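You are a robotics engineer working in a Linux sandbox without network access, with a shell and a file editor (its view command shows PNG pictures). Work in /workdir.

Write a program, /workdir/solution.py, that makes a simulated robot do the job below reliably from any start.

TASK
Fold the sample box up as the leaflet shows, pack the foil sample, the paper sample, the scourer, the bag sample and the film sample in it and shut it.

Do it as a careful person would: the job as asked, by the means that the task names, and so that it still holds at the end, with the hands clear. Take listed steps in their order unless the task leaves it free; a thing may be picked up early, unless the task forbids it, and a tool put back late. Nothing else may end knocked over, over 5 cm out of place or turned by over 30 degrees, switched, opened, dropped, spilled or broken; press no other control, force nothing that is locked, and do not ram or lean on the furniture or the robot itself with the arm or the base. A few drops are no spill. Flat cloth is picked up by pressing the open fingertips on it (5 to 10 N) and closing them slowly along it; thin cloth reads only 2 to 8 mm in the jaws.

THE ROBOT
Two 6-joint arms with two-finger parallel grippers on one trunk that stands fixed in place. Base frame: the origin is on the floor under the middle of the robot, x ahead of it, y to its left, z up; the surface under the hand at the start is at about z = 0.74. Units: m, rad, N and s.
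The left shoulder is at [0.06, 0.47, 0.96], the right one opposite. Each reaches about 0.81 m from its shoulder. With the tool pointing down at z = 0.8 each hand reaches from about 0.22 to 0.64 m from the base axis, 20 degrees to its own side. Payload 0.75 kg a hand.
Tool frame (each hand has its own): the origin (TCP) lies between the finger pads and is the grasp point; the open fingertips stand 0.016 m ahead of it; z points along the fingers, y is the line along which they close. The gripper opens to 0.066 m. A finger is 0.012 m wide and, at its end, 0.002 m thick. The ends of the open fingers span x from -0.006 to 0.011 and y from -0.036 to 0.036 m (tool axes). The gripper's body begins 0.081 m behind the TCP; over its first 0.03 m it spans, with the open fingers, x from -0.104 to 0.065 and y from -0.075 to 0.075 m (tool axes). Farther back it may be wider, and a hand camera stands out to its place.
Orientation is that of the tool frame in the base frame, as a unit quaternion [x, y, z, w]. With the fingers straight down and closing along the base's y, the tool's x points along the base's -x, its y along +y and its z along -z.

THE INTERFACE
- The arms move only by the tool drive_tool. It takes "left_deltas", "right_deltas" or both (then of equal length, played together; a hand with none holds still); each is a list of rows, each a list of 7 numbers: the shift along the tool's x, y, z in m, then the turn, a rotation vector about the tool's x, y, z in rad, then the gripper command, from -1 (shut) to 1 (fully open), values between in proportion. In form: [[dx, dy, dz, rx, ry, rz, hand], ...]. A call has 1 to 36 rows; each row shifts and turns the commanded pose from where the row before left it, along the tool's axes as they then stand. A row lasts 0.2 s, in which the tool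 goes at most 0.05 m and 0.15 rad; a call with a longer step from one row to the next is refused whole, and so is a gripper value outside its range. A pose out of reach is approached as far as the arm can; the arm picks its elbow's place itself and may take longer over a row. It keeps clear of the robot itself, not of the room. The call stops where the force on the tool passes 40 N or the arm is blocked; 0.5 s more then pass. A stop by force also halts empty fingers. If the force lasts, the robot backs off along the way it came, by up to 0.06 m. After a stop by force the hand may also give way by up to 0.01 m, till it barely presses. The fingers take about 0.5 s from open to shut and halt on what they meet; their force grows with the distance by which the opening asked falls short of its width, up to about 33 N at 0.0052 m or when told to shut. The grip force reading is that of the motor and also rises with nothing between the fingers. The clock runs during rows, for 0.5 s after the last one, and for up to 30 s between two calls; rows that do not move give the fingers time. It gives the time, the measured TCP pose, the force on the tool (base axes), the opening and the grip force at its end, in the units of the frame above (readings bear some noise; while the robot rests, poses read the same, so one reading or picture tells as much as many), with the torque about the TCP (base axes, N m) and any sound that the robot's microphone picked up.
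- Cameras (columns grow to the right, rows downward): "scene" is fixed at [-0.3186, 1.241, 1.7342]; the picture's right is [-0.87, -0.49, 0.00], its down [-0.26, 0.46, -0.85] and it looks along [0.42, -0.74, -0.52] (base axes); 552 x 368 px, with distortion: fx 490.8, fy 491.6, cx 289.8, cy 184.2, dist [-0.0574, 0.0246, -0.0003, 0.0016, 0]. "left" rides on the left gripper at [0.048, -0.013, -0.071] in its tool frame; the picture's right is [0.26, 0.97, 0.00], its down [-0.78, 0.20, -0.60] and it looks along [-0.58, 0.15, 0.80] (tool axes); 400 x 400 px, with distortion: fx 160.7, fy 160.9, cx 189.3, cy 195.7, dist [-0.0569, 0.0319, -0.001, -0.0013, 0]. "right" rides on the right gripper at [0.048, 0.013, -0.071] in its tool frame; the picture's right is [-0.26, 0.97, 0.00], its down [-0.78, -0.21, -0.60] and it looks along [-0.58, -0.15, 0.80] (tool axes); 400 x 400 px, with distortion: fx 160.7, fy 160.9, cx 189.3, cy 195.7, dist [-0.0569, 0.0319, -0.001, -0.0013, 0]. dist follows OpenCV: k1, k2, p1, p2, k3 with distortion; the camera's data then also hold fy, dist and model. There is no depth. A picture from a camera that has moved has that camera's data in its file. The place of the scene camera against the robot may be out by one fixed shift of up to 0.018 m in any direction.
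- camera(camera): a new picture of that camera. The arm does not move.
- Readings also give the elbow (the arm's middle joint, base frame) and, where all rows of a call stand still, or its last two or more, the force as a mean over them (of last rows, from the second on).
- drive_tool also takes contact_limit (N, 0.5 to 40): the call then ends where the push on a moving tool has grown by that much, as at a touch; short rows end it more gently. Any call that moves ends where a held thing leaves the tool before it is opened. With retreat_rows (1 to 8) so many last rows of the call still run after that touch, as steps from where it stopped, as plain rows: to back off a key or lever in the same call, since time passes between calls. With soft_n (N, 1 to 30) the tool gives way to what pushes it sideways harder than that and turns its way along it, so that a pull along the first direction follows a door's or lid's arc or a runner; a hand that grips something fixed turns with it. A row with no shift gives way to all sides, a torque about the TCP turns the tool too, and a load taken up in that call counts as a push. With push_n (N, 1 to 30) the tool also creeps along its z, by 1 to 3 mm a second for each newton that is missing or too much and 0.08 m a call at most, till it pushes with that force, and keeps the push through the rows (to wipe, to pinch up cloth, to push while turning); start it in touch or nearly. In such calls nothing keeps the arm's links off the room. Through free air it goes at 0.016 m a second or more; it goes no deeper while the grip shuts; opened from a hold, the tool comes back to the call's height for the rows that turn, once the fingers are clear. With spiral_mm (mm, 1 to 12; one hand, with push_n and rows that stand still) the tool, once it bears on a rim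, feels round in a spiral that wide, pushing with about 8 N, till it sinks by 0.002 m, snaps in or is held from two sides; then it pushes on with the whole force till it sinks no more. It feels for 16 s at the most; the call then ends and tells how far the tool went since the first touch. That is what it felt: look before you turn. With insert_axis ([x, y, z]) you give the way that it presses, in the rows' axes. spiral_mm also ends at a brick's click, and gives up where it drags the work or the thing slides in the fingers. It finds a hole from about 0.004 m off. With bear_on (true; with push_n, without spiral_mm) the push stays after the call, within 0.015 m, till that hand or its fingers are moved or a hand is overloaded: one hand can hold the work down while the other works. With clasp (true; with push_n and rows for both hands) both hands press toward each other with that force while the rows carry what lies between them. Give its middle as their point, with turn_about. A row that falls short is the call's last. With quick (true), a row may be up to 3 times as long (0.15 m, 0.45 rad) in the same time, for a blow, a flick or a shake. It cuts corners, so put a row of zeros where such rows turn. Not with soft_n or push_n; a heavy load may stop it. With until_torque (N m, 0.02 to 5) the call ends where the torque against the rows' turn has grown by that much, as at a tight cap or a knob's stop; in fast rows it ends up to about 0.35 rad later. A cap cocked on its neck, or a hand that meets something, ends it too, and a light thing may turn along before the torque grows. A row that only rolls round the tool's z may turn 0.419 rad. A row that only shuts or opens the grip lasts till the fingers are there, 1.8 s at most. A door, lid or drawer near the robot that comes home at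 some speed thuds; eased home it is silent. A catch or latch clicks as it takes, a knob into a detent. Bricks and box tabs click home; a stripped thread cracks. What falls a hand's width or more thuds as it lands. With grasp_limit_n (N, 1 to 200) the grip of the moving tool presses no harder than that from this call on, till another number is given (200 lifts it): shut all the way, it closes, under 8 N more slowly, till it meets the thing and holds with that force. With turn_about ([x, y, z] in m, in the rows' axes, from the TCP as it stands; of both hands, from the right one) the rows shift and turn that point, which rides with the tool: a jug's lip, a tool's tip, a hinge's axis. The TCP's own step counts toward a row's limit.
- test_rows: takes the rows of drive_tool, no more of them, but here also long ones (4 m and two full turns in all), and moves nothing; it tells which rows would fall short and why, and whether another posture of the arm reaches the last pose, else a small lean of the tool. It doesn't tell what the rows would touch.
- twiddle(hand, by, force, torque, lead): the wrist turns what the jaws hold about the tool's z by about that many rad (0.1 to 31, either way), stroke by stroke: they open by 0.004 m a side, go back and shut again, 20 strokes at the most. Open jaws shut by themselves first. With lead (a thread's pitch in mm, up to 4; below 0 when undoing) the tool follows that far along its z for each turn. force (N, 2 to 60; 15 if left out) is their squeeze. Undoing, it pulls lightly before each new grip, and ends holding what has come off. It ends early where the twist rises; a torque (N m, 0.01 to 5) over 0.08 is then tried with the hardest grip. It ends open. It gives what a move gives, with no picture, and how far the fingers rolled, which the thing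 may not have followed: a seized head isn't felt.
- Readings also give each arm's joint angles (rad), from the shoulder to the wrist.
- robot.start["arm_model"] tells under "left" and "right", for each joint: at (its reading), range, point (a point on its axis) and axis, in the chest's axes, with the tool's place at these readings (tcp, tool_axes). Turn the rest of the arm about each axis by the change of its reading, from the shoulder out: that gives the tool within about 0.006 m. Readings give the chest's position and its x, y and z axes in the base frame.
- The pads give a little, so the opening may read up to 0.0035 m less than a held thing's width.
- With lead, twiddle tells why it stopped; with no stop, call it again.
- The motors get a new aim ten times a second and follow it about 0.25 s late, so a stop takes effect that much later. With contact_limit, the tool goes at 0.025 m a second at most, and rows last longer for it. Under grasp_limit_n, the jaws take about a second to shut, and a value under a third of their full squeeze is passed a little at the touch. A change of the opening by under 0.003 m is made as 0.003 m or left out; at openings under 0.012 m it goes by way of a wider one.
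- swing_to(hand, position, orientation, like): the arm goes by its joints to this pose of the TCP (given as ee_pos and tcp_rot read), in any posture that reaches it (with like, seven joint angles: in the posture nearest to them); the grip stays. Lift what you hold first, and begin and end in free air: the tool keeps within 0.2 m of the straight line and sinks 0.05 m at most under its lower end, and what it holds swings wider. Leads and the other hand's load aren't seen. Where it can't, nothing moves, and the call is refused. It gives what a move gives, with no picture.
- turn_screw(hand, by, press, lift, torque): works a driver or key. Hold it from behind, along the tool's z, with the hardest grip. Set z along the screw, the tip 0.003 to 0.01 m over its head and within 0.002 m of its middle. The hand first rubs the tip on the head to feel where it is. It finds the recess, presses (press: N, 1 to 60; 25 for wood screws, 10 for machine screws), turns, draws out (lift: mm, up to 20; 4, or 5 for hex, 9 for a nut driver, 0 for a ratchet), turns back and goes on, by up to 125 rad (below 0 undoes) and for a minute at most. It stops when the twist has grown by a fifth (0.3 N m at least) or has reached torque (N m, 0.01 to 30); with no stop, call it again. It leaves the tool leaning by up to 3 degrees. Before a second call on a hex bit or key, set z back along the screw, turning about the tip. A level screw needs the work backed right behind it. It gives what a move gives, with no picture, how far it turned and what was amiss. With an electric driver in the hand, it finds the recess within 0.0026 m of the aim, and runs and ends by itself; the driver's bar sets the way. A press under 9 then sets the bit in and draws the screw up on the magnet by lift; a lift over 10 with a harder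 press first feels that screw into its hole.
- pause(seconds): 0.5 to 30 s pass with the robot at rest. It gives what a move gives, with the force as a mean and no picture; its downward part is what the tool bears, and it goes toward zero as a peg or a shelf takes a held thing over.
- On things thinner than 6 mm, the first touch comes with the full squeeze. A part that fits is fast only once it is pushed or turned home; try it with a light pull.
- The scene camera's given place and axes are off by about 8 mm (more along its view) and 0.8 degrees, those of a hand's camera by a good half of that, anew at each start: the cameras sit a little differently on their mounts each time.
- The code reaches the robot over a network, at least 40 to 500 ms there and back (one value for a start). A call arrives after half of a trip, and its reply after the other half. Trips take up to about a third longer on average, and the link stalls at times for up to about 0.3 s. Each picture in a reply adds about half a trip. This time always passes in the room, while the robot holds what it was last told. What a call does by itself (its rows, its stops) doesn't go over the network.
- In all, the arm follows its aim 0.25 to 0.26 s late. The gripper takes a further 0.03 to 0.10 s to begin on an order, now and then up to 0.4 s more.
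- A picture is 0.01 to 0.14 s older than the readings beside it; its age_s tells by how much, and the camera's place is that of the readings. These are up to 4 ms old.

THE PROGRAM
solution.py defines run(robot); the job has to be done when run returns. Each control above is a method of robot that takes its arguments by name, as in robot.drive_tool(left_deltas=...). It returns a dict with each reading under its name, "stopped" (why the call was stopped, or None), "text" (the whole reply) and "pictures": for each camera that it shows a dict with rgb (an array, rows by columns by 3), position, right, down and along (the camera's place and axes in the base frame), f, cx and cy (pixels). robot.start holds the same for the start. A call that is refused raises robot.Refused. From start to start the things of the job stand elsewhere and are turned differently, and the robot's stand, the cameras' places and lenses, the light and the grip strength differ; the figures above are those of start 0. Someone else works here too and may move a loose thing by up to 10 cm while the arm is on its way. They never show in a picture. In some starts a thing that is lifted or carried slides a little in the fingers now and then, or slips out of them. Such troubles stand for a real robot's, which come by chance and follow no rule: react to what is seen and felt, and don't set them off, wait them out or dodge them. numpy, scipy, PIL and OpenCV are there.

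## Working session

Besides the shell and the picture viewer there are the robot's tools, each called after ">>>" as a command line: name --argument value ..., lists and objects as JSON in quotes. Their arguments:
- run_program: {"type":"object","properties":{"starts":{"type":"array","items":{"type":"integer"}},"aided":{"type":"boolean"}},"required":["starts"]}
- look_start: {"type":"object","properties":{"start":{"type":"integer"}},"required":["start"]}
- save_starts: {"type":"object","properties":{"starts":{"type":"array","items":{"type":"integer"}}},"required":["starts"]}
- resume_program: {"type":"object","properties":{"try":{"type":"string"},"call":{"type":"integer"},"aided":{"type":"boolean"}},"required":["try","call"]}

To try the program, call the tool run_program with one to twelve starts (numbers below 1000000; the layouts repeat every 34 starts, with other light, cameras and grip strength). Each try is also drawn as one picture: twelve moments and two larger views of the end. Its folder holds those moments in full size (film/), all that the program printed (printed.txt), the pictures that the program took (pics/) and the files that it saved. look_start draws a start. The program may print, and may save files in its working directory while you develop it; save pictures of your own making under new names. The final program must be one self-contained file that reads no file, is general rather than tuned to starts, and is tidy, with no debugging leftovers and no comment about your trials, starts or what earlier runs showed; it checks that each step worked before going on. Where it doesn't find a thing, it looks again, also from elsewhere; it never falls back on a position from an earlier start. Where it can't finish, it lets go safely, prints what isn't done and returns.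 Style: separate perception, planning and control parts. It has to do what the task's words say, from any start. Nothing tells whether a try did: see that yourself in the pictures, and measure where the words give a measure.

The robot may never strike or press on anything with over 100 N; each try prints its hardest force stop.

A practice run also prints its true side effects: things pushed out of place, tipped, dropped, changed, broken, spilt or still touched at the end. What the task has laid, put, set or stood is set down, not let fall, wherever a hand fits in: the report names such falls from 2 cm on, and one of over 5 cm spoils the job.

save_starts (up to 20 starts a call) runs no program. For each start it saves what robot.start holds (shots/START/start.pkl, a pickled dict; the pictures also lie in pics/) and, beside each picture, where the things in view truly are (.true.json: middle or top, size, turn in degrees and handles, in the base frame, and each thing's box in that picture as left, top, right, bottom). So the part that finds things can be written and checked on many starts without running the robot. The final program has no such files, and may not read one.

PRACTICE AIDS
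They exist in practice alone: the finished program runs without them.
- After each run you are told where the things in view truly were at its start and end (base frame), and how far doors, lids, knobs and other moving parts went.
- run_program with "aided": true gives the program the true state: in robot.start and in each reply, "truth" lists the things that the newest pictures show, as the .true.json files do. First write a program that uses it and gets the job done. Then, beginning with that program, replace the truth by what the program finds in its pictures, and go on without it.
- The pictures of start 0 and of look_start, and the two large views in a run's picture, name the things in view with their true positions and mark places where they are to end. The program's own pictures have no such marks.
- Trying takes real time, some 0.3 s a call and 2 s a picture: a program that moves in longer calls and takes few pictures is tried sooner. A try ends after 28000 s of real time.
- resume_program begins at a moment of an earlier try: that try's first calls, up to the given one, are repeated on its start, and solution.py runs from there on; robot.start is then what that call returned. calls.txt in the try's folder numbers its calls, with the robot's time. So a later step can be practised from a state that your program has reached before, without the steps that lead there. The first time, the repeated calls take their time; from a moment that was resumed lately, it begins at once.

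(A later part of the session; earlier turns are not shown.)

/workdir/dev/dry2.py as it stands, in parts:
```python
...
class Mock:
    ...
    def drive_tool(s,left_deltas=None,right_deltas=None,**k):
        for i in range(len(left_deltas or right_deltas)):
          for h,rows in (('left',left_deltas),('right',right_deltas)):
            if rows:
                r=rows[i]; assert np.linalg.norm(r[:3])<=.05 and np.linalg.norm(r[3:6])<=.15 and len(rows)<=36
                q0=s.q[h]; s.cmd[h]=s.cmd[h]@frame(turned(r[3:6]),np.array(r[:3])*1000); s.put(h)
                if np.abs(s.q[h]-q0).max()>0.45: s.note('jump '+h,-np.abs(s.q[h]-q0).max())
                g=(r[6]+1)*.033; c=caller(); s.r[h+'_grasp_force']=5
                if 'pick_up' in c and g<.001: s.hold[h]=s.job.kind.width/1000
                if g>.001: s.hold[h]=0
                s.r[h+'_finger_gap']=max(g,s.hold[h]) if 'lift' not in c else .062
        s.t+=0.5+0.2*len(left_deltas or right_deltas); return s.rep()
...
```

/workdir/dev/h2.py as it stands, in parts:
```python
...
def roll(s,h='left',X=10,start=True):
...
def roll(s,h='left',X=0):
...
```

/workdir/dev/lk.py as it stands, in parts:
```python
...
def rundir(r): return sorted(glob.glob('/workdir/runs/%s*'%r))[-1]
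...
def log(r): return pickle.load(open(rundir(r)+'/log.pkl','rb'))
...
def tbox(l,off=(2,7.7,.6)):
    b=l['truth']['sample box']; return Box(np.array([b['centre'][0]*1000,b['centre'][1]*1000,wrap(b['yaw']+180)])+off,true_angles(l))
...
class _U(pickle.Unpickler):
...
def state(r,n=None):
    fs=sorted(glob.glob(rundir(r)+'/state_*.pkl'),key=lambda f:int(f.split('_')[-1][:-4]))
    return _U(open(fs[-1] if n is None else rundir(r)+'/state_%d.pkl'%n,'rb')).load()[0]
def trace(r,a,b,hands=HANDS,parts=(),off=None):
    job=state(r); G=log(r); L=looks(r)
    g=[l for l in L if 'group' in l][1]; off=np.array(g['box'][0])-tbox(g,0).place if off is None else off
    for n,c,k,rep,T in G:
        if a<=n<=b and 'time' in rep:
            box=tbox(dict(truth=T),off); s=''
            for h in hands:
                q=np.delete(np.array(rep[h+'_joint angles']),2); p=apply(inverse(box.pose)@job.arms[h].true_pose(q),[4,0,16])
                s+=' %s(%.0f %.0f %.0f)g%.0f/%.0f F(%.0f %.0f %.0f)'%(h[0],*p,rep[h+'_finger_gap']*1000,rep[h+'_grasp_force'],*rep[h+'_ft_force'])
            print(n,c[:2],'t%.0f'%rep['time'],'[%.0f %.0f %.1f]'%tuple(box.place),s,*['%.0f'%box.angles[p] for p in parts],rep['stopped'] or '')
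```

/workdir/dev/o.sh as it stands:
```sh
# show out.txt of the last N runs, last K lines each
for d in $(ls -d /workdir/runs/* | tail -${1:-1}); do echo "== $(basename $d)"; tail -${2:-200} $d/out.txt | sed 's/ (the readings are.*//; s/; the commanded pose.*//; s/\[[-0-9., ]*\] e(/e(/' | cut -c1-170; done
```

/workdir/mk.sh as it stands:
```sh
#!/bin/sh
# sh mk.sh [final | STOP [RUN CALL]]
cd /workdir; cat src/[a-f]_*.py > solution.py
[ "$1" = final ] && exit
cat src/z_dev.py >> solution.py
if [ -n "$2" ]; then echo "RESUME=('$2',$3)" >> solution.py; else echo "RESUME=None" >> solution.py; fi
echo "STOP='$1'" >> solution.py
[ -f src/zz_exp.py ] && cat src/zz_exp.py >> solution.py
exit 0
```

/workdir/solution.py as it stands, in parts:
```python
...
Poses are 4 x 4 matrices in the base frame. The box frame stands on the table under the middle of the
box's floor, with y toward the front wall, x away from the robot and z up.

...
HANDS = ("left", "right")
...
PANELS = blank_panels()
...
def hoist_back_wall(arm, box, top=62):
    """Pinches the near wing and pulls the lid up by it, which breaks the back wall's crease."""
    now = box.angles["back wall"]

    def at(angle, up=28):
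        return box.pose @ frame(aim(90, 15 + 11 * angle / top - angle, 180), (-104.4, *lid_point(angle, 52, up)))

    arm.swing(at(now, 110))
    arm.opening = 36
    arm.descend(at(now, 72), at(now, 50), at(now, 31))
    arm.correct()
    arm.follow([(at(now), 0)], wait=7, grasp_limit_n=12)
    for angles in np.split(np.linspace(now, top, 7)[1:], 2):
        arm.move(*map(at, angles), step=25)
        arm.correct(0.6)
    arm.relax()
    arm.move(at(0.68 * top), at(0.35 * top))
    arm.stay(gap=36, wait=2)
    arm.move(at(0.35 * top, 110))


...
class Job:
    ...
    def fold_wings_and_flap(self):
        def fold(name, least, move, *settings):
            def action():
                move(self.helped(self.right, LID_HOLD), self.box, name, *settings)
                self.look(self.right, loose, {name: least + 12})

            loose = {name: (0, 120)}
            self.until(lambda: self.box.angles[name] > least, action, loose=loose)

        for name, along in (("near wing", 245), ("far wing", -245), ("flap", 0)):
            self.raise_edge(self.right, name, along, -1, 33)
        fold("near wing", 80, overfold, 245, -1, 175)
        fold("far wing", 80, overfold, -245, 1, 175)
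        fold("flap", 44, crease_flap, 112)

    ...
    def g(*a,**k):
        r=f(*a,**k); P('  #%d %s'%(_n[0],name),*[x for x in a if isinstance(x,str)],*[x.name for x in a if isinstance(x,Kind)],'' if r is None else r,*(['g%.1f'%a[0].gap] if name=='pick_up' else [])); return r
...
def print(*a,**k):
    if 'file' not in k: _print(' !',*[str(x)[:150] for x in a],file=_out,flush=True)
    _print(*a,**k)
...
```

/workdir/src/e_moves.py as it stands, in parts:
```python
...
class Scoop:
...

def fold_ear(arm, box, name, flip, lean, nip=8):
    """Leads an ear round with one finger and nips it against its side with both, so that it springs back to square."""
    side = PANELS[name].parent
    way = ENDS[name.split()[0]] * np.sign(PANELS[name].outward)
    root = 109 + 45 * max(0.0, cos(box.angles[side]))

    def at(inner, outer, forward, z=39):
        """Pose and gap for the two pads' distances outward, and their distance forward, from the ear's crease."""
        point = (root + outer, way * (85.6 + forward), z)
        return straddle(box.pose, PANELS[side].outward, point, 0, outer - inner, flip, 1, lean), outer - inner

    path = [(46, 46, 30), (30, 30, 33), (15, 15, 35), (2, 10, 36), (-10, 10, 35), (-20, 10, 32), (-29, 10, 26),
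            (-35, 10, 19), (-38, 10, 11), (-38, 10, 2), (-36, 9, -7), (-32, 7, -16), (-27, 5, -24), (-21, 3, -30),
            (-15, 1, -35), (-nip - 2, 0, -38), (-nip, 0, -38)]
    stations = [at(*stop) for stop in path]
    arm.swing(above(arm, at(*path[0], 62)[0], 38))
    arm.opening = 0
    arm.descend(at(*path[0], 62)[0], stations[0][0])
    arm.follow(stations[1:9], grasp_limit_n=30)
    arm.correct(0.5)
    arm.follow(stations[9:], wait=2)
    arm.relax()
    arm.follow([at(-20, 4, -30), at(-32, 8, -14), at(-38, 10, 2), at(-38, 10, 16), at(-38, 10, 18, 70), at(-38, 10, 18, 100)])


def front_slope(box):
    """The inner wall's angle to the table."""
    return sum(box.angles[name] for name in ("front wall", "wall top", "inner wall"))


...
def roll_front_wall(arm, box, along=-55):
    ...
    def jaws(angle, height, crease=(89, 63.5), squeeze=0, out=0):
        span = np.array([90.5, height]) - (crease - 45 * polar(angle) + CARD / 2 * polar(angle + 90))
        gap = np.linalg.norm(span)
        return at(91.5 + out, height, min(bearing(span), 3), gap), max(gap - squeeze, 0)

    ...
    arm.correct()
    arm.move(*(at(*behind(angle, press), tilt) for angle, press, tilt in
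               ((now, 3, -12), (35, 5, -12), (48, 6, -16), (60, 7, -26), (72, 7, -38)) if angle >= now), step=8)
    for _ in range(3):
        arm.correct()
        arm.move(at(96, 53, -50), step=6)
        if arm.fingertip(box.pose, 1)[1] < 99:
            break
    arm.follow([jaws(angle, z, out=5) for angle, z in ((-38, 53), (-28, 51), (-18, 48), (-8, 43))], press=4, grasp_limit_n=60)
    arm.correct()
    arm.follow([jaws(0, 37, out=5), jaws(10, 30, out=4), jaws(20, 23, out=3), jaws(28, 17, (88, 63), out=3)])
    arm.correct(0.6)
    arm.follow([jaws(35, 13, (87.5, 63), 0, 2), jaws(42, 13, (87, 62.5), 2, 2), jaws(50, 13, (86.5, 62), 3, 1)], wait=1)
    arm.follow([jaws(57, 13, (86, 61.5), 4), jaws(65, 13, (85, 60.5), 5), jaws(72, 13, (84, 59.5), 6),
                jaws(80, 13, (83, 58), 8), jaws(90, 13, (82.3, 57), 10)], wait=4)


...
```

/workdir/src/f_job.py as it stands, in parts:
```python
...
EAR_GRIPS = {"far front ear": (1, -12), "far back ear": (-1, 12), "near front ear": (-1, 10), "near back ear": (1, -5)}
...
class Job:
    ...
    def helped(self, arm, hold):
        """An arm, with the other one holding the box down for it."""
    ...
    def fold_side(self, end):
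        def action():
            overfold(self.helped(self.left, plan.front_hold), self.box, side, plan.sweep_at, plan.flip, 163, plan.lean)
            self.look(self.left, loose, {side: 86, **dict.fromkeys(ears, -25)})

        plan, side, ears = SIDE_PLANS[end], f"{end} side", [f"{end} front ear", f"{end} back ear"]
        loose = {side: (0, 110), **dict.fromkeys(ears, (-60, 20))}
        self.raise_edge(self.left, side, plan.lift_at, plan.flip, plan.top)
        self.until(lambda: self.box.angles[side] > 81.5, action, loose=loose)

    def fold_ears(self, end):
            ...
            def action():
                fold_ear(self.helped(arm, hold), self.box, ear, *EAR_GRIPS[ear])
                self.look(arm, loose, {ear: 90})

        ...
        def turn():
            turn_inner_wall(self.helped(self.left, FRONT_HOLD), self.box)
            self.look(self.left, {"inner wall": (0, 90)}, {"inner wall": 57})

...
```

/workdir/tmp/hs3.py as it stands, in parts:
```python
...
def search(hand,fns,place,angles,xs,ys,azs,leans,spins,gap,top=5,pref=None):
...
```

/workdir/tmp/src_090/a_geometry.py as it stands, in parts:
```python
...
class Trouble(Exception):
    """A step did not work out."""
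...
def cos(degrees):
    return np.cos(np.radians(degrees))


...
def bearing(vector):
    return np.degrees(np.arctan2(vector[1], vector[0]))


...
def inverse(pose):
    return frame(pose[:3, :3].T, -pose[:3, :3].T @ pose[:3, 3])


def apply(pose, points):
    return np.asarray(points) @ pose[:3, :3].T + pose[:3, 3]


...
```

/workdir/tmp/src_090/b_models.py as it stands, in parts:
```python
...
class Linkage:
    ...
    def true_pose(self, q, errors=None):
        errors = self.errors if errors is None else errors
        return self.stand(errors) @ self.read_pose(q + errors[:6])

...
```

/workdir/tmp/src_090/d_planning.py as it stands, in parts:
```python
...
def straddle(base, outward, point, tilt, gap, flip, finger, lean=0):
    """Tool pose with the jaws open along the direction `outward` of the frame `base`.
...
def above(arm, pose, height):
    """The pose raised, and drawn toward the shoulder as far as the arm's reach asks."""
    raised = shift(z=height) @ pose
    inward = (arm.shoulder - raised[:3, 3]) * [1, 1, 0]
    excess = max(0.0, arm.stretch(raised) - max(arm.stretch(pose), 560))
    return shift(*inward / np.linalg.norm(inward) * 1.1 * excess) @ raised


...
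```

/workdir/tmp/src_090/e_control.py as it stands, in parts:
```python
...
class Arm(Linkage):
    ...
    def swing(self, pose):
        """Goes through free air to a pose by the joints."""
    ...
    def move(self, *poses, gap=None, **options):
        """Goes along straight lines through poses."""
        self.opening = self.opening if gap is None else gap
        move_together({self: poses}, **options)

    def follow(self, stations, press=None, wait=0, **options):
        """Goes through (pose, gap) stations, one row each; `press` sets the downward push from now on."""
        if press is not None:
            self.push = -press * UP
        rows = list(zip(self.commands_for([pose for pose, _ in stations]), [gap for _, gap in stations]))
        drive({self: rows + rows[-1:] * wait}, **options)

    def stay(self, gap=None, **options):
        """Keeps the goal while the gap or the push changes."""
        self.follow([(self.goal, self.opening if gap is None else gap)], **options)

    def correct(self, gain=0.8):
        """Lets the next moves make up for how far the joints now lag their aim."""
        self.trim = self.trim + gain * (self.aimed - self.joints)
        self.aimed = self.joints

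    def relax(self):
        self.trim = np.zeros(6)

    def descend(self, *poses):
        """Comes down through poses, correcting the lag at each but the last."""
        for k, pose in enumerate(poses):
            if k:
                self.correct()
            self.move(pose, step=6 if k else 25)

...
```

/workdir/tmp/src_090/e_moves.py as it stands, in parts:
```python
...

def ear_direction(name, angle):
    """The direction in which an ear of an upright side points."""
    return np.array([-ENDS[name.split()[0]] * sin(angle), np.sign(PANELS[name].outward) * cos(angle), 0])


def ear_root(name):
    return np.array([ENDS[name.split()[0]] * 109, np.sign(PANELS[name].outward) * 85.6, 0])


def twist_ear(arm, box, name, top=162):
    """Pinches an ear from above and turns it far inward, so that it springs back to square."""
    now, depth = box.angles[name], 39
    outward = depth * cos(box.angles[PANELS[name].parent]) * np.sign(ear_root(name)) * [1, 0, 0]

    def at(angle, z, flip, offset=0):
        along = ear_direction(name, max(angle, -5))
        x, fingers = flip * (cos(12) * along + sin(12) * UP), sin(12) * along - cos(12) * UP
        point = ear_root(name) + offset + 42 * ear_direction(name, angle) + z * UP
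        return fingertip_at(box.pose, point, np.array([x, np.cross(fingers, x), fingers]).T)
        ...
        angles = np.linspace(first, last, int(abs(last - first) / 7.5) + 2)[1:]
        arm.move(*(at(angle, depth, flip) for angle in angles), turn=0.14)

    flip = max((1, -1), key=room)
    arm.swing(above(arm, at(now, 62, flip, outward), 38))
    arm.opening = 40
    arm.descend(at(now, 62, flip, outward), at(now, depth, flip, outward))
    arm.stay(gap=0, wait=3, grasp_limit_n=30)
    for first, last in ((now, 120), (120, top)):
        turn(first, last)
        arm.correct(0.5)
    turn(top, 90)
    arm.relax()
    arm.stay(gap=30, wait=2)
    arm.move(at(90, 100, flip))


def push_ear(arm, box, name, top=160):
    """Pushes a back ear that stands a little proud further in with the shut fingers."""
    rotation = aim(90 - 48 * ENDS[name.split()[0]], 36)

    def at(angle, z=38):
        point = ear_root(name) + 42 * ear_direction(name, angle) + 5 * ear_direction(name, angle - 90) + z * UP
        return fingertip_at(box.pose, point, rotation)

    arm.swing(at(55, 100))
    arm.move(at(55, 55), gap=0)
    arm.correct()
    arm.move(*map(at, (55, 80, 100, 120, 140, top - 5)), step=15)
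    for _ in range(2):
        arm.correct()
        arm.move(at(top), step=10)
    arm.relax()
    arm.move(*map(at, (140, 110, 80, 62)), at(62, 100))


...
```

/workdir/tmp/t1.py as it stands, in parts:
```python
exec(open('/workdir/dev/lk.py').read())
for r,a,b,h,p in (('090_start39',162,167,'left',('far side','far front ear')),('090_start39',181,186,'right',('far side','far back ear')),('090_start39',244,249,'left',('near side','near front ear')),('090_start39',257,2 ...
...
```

```bash
cd /workdir; sh dev/o.sh 1; cat > dev/tr.py <<'E'
"""python3 dev/tr.py RUN A B HANDS(l|r|lr) part,part"""
exec(open('/workdir/dev/lk.py').read())
import io,contextlib
AB={''.join(w[0] for w in n.split())+('d' if n=='lid' else ''):n for n in PANELS if n!='floor'}; AB['fw']='front wall'; AB['fwi']='far wing'; AB['nwi']='near wing'
f=io.StringIO()
with contextlib.redirect_stdout(f): trace(sys.argv[1],int(sys.argv[2]),int(sys.argv[3]),[h for h in HANDS if h[0] in sys.argv[4]],[AB[p] for p in sys.argv[5].split(',')] if len(sys.argv)>5 else ())
last=None
for l in f.getvalue().split('\n'):
    if ' dr ' in l:
        l=re.sub(r' dr t\d+','',l).replace('g66/0',''); b=re.search(r'\[.*?\]',l).group(0)
        print((l.replace(b,'') if b==last else l)[:130]); last=b
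E
python3 - <<'E'
p='/workdir/dev/lk.py'; s=open(p).read()
s=s.replace("g=[l for l in L if 'group' in l][1]; off=np.array(g['box'][0])-tbox(g,0).place if off is None else off","off=gauge(r) if off is None else off")
s+='''def gauge(r):
    e=np.array([[float(x) for x in m] for m in re.findall(r' e\\((\\S+) (\\S+) (\\S+)\\)',open(rundir(r)+'/out.txt').read())]); return np.median(e,0) if len(e) else np.zeros(3)
'''
s=s.replace("    return _U(open(fs[-1]","    if not fs: return state(*re.findall(r\"\\('(\\d+_start\\d+)', ?(\\d+)\\)\",open(rundir(r)+'/solution.py').read())[0][:1])\n    return _U(open(fs[-1]")
open(p,'w').write(s)
E
python3 dev/tr.py 091 159 200 l fs,ffe,fw,wt
```

```text
== 091_start39
5 #159 t247 fold in the far ears
  #169 t265 e(3 6 1.1) a0.98 fs=89/88 ffe=2/-2
  #179 t281 e(3 6 1.1) a0.97 fs=89/88 ffe=-1/-6
  #189 t298 e(3 6 0.4) a0.98 fs=89/88 ffe=-1/-7
  #199 t315 e(3 6 0.6) a0.97 fs=89/88 ffe=1/-4
FAILED it did not take
end #200 t315 fw=0 wt=1 iw=1 bw=0 ld=-0 f=0 fs=88 ffe=-4 fbe=-35 fw=0 ns=0 nfe=0 nbe=1 nw=0
161 [334 25 -0.1]  l(156 113 58)g38/0 F(-11 8 2) 88 -35 0 -0 
162   l(154 110 41)g3/0 F(-3 3 3) 88 -35 0 -0 
163   l(97 91 43)g48/0 F(-12 11 2) 97 -2 0 1 
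164   l(105 41 42)g9/0 F(-5 4 2) 92 -2 0 1 
165   l(98 101 100)g48/0 F(-1 0 -8) 88 -2 0 1 
171   l(155 113 63)g0/22 F(4 -2 5) 88 -2 0 1 
172   l(156 109 38)g0/23 F(5 -2 6) 88 -2 0 1 
173 [334 25 0.9]  l(101 92 42)g48/0 F(-11 10 4) 134 -0 0 1 
174 [334 24 -0.1]  l(104 43 39)g10/0 F(-12 12 3) 112 -6 0 1 
175   l(97 101 101)g48/0 F(-1 -1 -7) 88 -6 0 1 
181   l(155 113 61)g0/22 F(3 -3 5) 88 -6 0 1 
182   l(155 112 40)g0/22 F(4 -2 5) 88 -6 0 1 
183 [334 25 0.9]  l(110 104 43)g47/0 F(-6 18 6) 124 16 -9 5 
184 [333 24 0.9]  l(100 35 39)g8/0 F(-7 8 4) 116 -5 0 1 
185   l(98 98 101)g48/0 F(-1 -0 -8) 88 -7 0 1 
191   l(157 110 63)g0/25 F(3 -2 5) 88 -7 0 1 
192   l(157 111 40)g0/25 F(3 -2 6) 88 -7 0 1 
193 [333 25 0.9]  l(113 107 43)g47/0 F(-6 19 5) 117 19 -8 5 
194 [333 24 0.9]  l(99 35 40)g8/0 F(-8 7 4) 118 -4 -0 1 
195   l(98 98 99)g48/0 F(-1 1 -8) 88 -4 0 1 
```

```bash
cd /workdir && python3 - <<'E'
p='src/e_moves.py'; s=open(p).read(); old=open('tmp/src_090/e_moves.py').read()
tw=old[old.index('def ear_direction('):old.index('def push_ear')]
tw=tw.replace('top=162','top=145').replace('"""Pinches an ear from above and turns it far inward, so that it springs back to square."""','"""Pinches an ear from above and turns it inward, over the edge of the flat wall beside it."""')
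tw=tw.replace('''    for first, last in ((now, 120), (120, top)):
        turn(first, last)
        arm.correct(0.5)
    turn(top, 90)
    arm.relax()
    arm.stay(gap=30, wait=2)
    arm.move(at(90, 100, flip))
''','''    if arm.gap < 1.2:
        raise Trouble(f"the jaws missed the {name}")
    arm.relax()
    turn(now, top)
    turn(top, 80)
    arm.stay(gap=30, wait=2)
    arm.move(at(80, 85, flip))
''')
a=s.index('def fold_ear('); b=s.index('def front_slope')
s=s[:a]+tw+'''def nip_ear(arm, box, name, flip, lean, nip=8):
    """Leads a turned-in ear further round and nips it against its side, so that it springs back to square."""
    side, way = PANELS[name].parent, np.prod(np.sign(ear_root(name)[:2]))
    root = 109 + 45 * max(0.0, cos(box.angles[side]))

    def at(inner, outer, forward, z=39):
        """Pose and gap for the two pads' distances outward, and their distance forward, from the ear's crease."""
        point = (root + outer, way * (85.6 + forward), z)
        return straddle(box.pose, PANELS[side].outward, point, 0, outer - inner, flip, 1, lean), outer - inner

    over, arm.opening = at(-34, 12, 38, 64)
    arm.swing(above(arm, over, 25))
    arm.descend(over, at(-34, 12, 38)[0])
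    arm.follow([at(-35, 11, 28), at(-36, 10, 19), at(-38, 10, 10), at(-38, 10, 1), at(-36, 9, -8), at(-32, 7, -16)])
    arm.correct(0.4)
    arm.follow([at(-27, 5, -24), at(-21, 3, -30), at(-15, 1, -34), at(-nip - 3, 0, -36), at(-nip, 0, -36)], wait=2, grasp_limit_n=30)
    arm.relax()
    arm.follow([at(-20, 4, -30), at(-32, 8, -14), at(-38, 10, 2), at(-38, 10, 16), at(-38, 10, 18, 70), at(-38, 10, 18, 100)])


'''+s[b:]
open(p,'w').write(s)
p='src/f_job.py'; s=open(p).read()
s=s.replace('''                fold_ear(self.helped(arm, hold), self.box, ear, *EAR_GRIPS[ear])
''','''                if self.box.angles[ear] < 58:
                    twist_ear(self.helped(arm, hold), self.box, ear)
                nip_ear(self.helped(arm, hold), self.box, ear, *EAR_GRIPS[ear])
''')
open(p,'w').write(s)
E
sed -i "s/if 'lift' not in c else .062/if 'lift' not in c and 'twist' not in c else .062 if 'lift' in c else max(g,.003)/" dev/dry2.py
python3 dev/dry2.py 5 8 2>&1 | cut -c1-200 | tail -30; sh mk.sh 'place the blank for its near' 090_start39 159
```

```text
5 t898 calls 569 cpu 9 fi~0.0 ba~0.8 fo>4.4 pa>1.7 sc>2.4 ba>2.2 fi>1.2
8 t845 calls 525 cpu 7 fo>4.4 pa>1.6 sc>3.7 ba>1.6 fi>1.3
fold up the far side | swing<box_views<look<fold_side | apart left 27 [5, 8] 2
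```

>>> resume_program --try "090_start39" --call 159 --aided true

```text
start 39: the program ran to its end; ended at 326 s after 42 calls; force stops 0; side effects: trial box is still touched; picture: runs/092_start39/film.png
truly, at the start (base frame, m): sample box middle [0.42, 0.037, 0.741], turned 172.0 degrees; foil sample middle [0.319, 0.341, 0.751], turned -172.0 degrees; sample box inside top [0.42, 0.036, 0.743], turned 172.0 degrees; paper sample middle [0.504, 0.359, 0.751], turned 148.0 degrees; scourer middle [0.405, -0.513, 0.751], turned 54.0 degrees; bag sample middle [0.277, -0.415, 0.753], turned -35.0 degrees; film sample middle [0.542, -0.348, 0.753], turned 24.0 degrees; sample box lid flap middle [0.371, -0.294, 0.741], turned to 0.0 degrees (shut 90.0, open 0.0); sample box lid middle [0.386, -0.188, 0.741], turned to 0.0 degrees (shut 90.0, open 0.0); sample box right side middle [0.285, 0.057, 0.741], turned to 0.0 degrees (shut 90.0, open 0.0); sample box right front ear middle [0.302, 0.171, 0.741], turned to -0.0 degrees (shut 90.0, open 0.0); sample box front wall middle [0.437, 0.153, 0.741], turned to -0.0 degrees (shut 90.0, open 0.0); sample box left lid wing middle [0.511, -0.21, 0.741], turned to 0.0 degrees (shut 90.0, open 0.0); sample box wall top middle [0.441, 0.183, 0.741], turned to -0.0 degrees (shut 90.0, open 0.0); sample box inner wall middle [0.446, 0.213, 0.741], turned to -0.0 degrees (shut 90.0, open 0.0); sample box right lid wing middle [0.261, -0.173, 0.741], turned to 0.0 degrees (shut 90.0, open 0.0)
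truly, at the end (base frame, m): sample box middle [0.333, 0.018, 0.741], turned 178.0 degrees; foil sample middle [0.319, 0.341, 0.751], turned -172.0 degrees; sample box inside top [0.333, 0.016, 0.743], turned 178.0 degrees; paper sample middle [0.504, 0.359, 0.751], turned 148.0 degrees; scourer middle [0.405, -0.513, 0.751], turned 54.0 degrees; bag sample middle [0.314, -0.55, 0.753], turned -61.0 degrees; film sample middle [0.471, -0.411, 0.753], turned -1.0 degrees; sample box front wall middle [0.337, 0.134, 0.742], turned to 0.2 degrees (shut 90.0, open 0.0); sample box wall top middle [0.338, 0.165, 0.742], turned to -0.0 degrees (shut 90.0, open 0.0); sample box right side middle [0.197, 0.022, 0.742], turned to 0.0 degrees (shut 90.0, open 0.0); sample box left front ear middle [0.42, 0.1, 0.773], turned to 91.9 degrees (shut 90.0, open 0.0); sample box right front ear middle [0.2, 0.137, 0.742], turned to 0.2 degrees (shut 90.0, open 0.0); sample box inner wall middle [0.339, 0.196, 0.742], turned to -0.0 degrees (shut 90.0, open 0.0); sample box left side middle [0.446, 0.014, 0.769], turned to 82.0 degrees (shut 90.0, open 0.0); sample box back wall middle [0.33, -0.099, 0.741], turned to 0.0 degrees (shut 90.0, open 0.0); sample box left back ear middle [0.415, -0.07, 0.773], turned to 91.7 degrees (shut 90.0, open 0.0)
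truly, parts that move: sample box lid flap turns from 90 (shut) to 0 (open) degrees: 0 at the start, 0 to 0 on the way, 0 at the end; sample box lid turns from 90 (shut) to 0 (open) degrees: 0 at the start, 0 to 0 on the way, 0 at the end; sample box right side turns from 90 (shut) to 0 (open) degrees: 0 at the start, 0 to 0 on the way, 0 at the end; sample box right front ear turns from 90 (shut) to 0 (open) degrees: -0 at the start, -0 to 0.2 on the way, 0.2 at the end; sample box front wall turns from 90 (shut) to 0 (open) degrees: -0 at the start, -0 to 0.2 on the way, 0.2 at the end; sample box left lid wing turns from 90 (shut) to 0 (open) degrees: 0 at the start, 0 to 0.1 on the way, 0.1 at the end; sample box wall top turns from 90 (shut) to 0 (open) degrees: -0 at the start, -0 to -0 on the way, -0 at the end; sample box inner wall turns from 90 (shut) to 0 (open) degrees: -0 at the start, -0 to -0 on the way, -0 at the end
```

```bash
cd /workdir; sh dev/o.sh 1; python3 dev/tr.py 092 159 178 l fs,ffe;  python3 dev/tr.py 092 183 210 r fs,fbe
```

```text
== 092_start39
5 #159 t247 fold in the far ears
  #177 t282 e(3 7 0.8) a0.98 fs=84/83 ffe=94/92
  #201 t326 e(5 5 0.8) a0.98 fs=84/82 fbe=93/92
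end #201 t326 fw=0 wt=-0 iw=-0 bw=0 ld=0 f=0 fs=82 ffe=92 fbe=92 fw=0 ns=0 nfe=0 nbe=0 nw=0
161 [335 25 -0.2]  l(133 123 58)g45/0 F(-2 1 4) 88 -35 
162   l(131 120 40)g39/0 F(4 -2 6) 88 -35 
163 [337 24 -1.2]  l(126 123 39)g5/33 F(-1 -0 9) 83 -17 
164 [336 25 -0.2]  l(86 53 41)g2/33 F(16 -14 -6) 90 144 
165   l(69 92 40)g2/33 F(-10 11 4) 90 80 
166   l(66 93 37)g30/0 F(-15 14 2) 88 76 
167   l(67 91 84)g30/0 F(-1 1 -8) 88 76 
169   l(97 120 64)g46/0 F(2 -3 5) 88 76 
170   l(98 120 41)g46/0 F(3 -1 5) 88 76 
171   l(96 65 40)g39/0 F(-14 12 2) 86 129 
172   l(105 48 41)g9/4 F(-14 13 3) 91 172 
173   l(94 100 100)g48/0 F(-1 1 -8) 83 92 
178 [337 26 -0.2]  l(7 124 193)g48/0 F(10 -9 0) 83 92 
183 [337 24 -0.2]  r(23 -354 214)g51/0 F(11 5 -2) 83 -35 
185   r(135 -119 62)g42/0 F(-16 -18 3) 83 -35 
186   r(134 -118 37)g39/0 F(2 3 5) 83 -35 
187 [340 26 0.8]  r(125 -121 37)g5/33 F(-15 -14 8) 82 -35 
188 [338 24 -0.2]  r(87 -56 37)g2/33 F(14 9 -7) 91 -35 
189 [337 24 -1.2]  r(72 -93 38)g2/33 F(-14 -18 1) 91 -35 
190   r(68 -90 38)g30/0 F(-12 -13 2) 88 -35 
191   r(68 -90 83)g30/0 F(0 -0 -8) 88 -35 
193   r(100 -117 61)g46/0 F(3 4 5) 88 -35 
194   r(103 -116 41)g46/0 F(2 3 5) 88 -35 
195   r(101 -63 42)g39/0 F(-15 -16 1) 86 -35 
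196   r(108 -41 41)g10/11 F(-19 -18 2) 87 -35 
197   r(97 -96 101)g48/0 F(0 1 -8) 82 -35 
```

```bash
cd /workdir && cat > dev/roll.py <<'E'
"""python3 dev/roll.py RUN A B"""
exec(open('/workdir/dev/lk.py').read())
r=sys.argv[1]; job=state(r); off=gauge(r)
for n,c,k,rep,T in log(r):
    if int(sys.argv[2])<=n<=int(sys.argv[3]) and c=='drive_tool':
        box=tbox(dict(truth=T),off); gap=rep['left_finger_gap']*1000
        P,Q=[inverse(box.pose)@job.arms[h].true_pose(np.delete(np.array(rep[h+'_joint angles']),2)) for h in HANDS]
        B,A=[apply(P,[4,s*(gap+1)/2,16]) for s in (1,-1)]
        print(n,'B(%.0f %.0f) A(%.0f %.0f) w%.0f g%.0f/%.0f F(%.0f %.0f %.0f)'%(*B[1:],*A[1:],bearing(B[1:]-[91,1.5]),gap,rep['left_grasp_force'],*rep['left_ft_force']),*['%.0f'%box.angles[p] for p in ('front wall','wall top','inner wall','far side','near side','far front ear')],
          *(['r(%.0f %.0f %.0f) %.0f'%(*apply(Q,[8.5,0,16]),rep['right_ft_force'][2])] if 'right_deltas' in k else []),'STOP'*bool(rep['stopped']),'click'*('click' in rep['text']))
E
python3 dev/roll.py 090_start36 340 344; python3 dev/roll.py 090_start42 314 317; python3 dev/roll.py 090_start39 356 359;  python3 dev/roll.py 090_start43 403 406
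```

```text
340 B(109 48) A(55 88) w69 g66/0 F(18 -8 -7) 70 1 57 81 78 85  
341 B(100 50) A(57 102) w80 g66/0 F(5 -0 4) 82 1 57 81 78 88  
342 B(97 44) A(51 73) w82 g53/0 F(-18 13 3) 83 5 81 81 78 88  
343 B(91 32) A(46 59) w91 g52/10 F(-1 3 18) 92 4 91 80 79 101  
344 B(91 41) A(59 60) w90 g36/10 F(16 -9 2) 91 3 96 81 80 99 STOP 
314 B(107 45) A(53 86) w70 g66/1 F(20 -8 -7) 68 1 60 81 73 85  
315 B(96 53) A(53 104) w84 g66/2 F(4 0 4) 81 1 60 81 73 88  
316 B(91 54) A(45 83) w90 g53/2 F(-14 10 5) 87 3 68 81 73 89  
317 B(87 41) A(41 71) w96 g53/10 F(-8 3 27) 93 1 76 81 75 110  
356 B(111 46) A(58 87) w65 g66/0 F(19 -6 -7) 64 1 56 81 74 84  
357 B(100 51) A(57 102) w80 g66/0 F(3 0 2) 79 1 56 81 74 87  
358 B(95 55) A(50 84) w86 g52/0 F(-15 11 11) 85 3 68 81 74 89  
359 B(88 35) A(43 64) w94 g53/10 F(1 1 22) 92 4 84 81 77 106  
403 B(107 46) A(54 86) w70 g66/1 F(16 -6 -8) 70 1 59 81 71 85  
404 B(97 54) A(54 105) w84 g66/2 F(2 1 4) 83 1 59 81 71 88  
405 B(91 56) A(46 85) w90 g53/0 F(-16 10 10) 88 2 65 81 71 89  
406 B(86 40) A(40 70) w97 g54/12 F(-15 8 30) 95 3 72 78 74 124  
```

```bash
cd /workdir && python3 - <<'E'
p='src/e_moves.py'; s=open(p).read()
s=s.replace('''    arm.follow([at(-20, 4, -30), at(-32, 8, -14), at(-38, 10, 2), at(-38, 10, 16), at(-38, 10, 18, 70), at(-38, 10, 18, 100)])
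''','''    arm.follow([at(-20, -2, -30), at(-32, -3, -16), at(-38, -3, 0), at(-38, -3, 4, 60), at(-38, -3, 4, 80), at(-38, -3, 4, 100)])
''')
a=s.index("    arm.follow([jaws(angle, z, out=5) for angle"); b=s.index("    arm.follow([jaws(57, 13")
s=s[:a]+'''    arm.follow([jaws(angle, z, out=6) for angle, z in ((-38, 53), (-28, 51), (-18, 48), (-8, 43))], press=4, grasp_limit_n=60)
    for stations, press in (([jaws(0, 37, out=6), jaws(7, 32, out=5)], 8), ([jaws(14, 27, out=5), jaws(20, 23, out=4)], 11),
                            ([jaws(28, 17, (88, 63), out=3), jaws(35, 13, (87.5, 63), 0, 2)], 11),
                            ([jaws(42, 13, (87, 62.5), 2, 2), jaws(50, 13, (86.5, 62), 3, 1)], 7)):
        arm.correct(0.4)
        arm.follow(stations, press=press, wait=1)
'''+s[b:]
s=s.replace("jaws(80, 13, (83, 58), 8), jaws(90, 13, (82.3, 57), 10)], wait=4)","jaws(80, 13, (83, 58), 8), jaws(90, 13, (82.3, 57), 10)], press=4, wait=4)")
open(p,'w').write(s)
p='src/f_job.py'; s=open(p).read()
s=s.replace("self.box.angles[side] > 81.5","self.box.angles[side] > 80")
open(p,'w').write(s)
E
python3 dev/dry2.py $(seq 0 33) 2>&1 | cut -c1-170 | grep -v "^[0-9]* t[0-9]* calls" | tail -30; sh mk.sh ''
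```

```text
fold up the far side | swing<box_views<look<fold_side | apart left 27 [0, 1, 2, 3] 33
pack the scourer | glide<carry<_c<pack | furn right 4 [20] 1
pack the scourer | set_down<carry<_c<pack | stretch right -586 [31] 1
```

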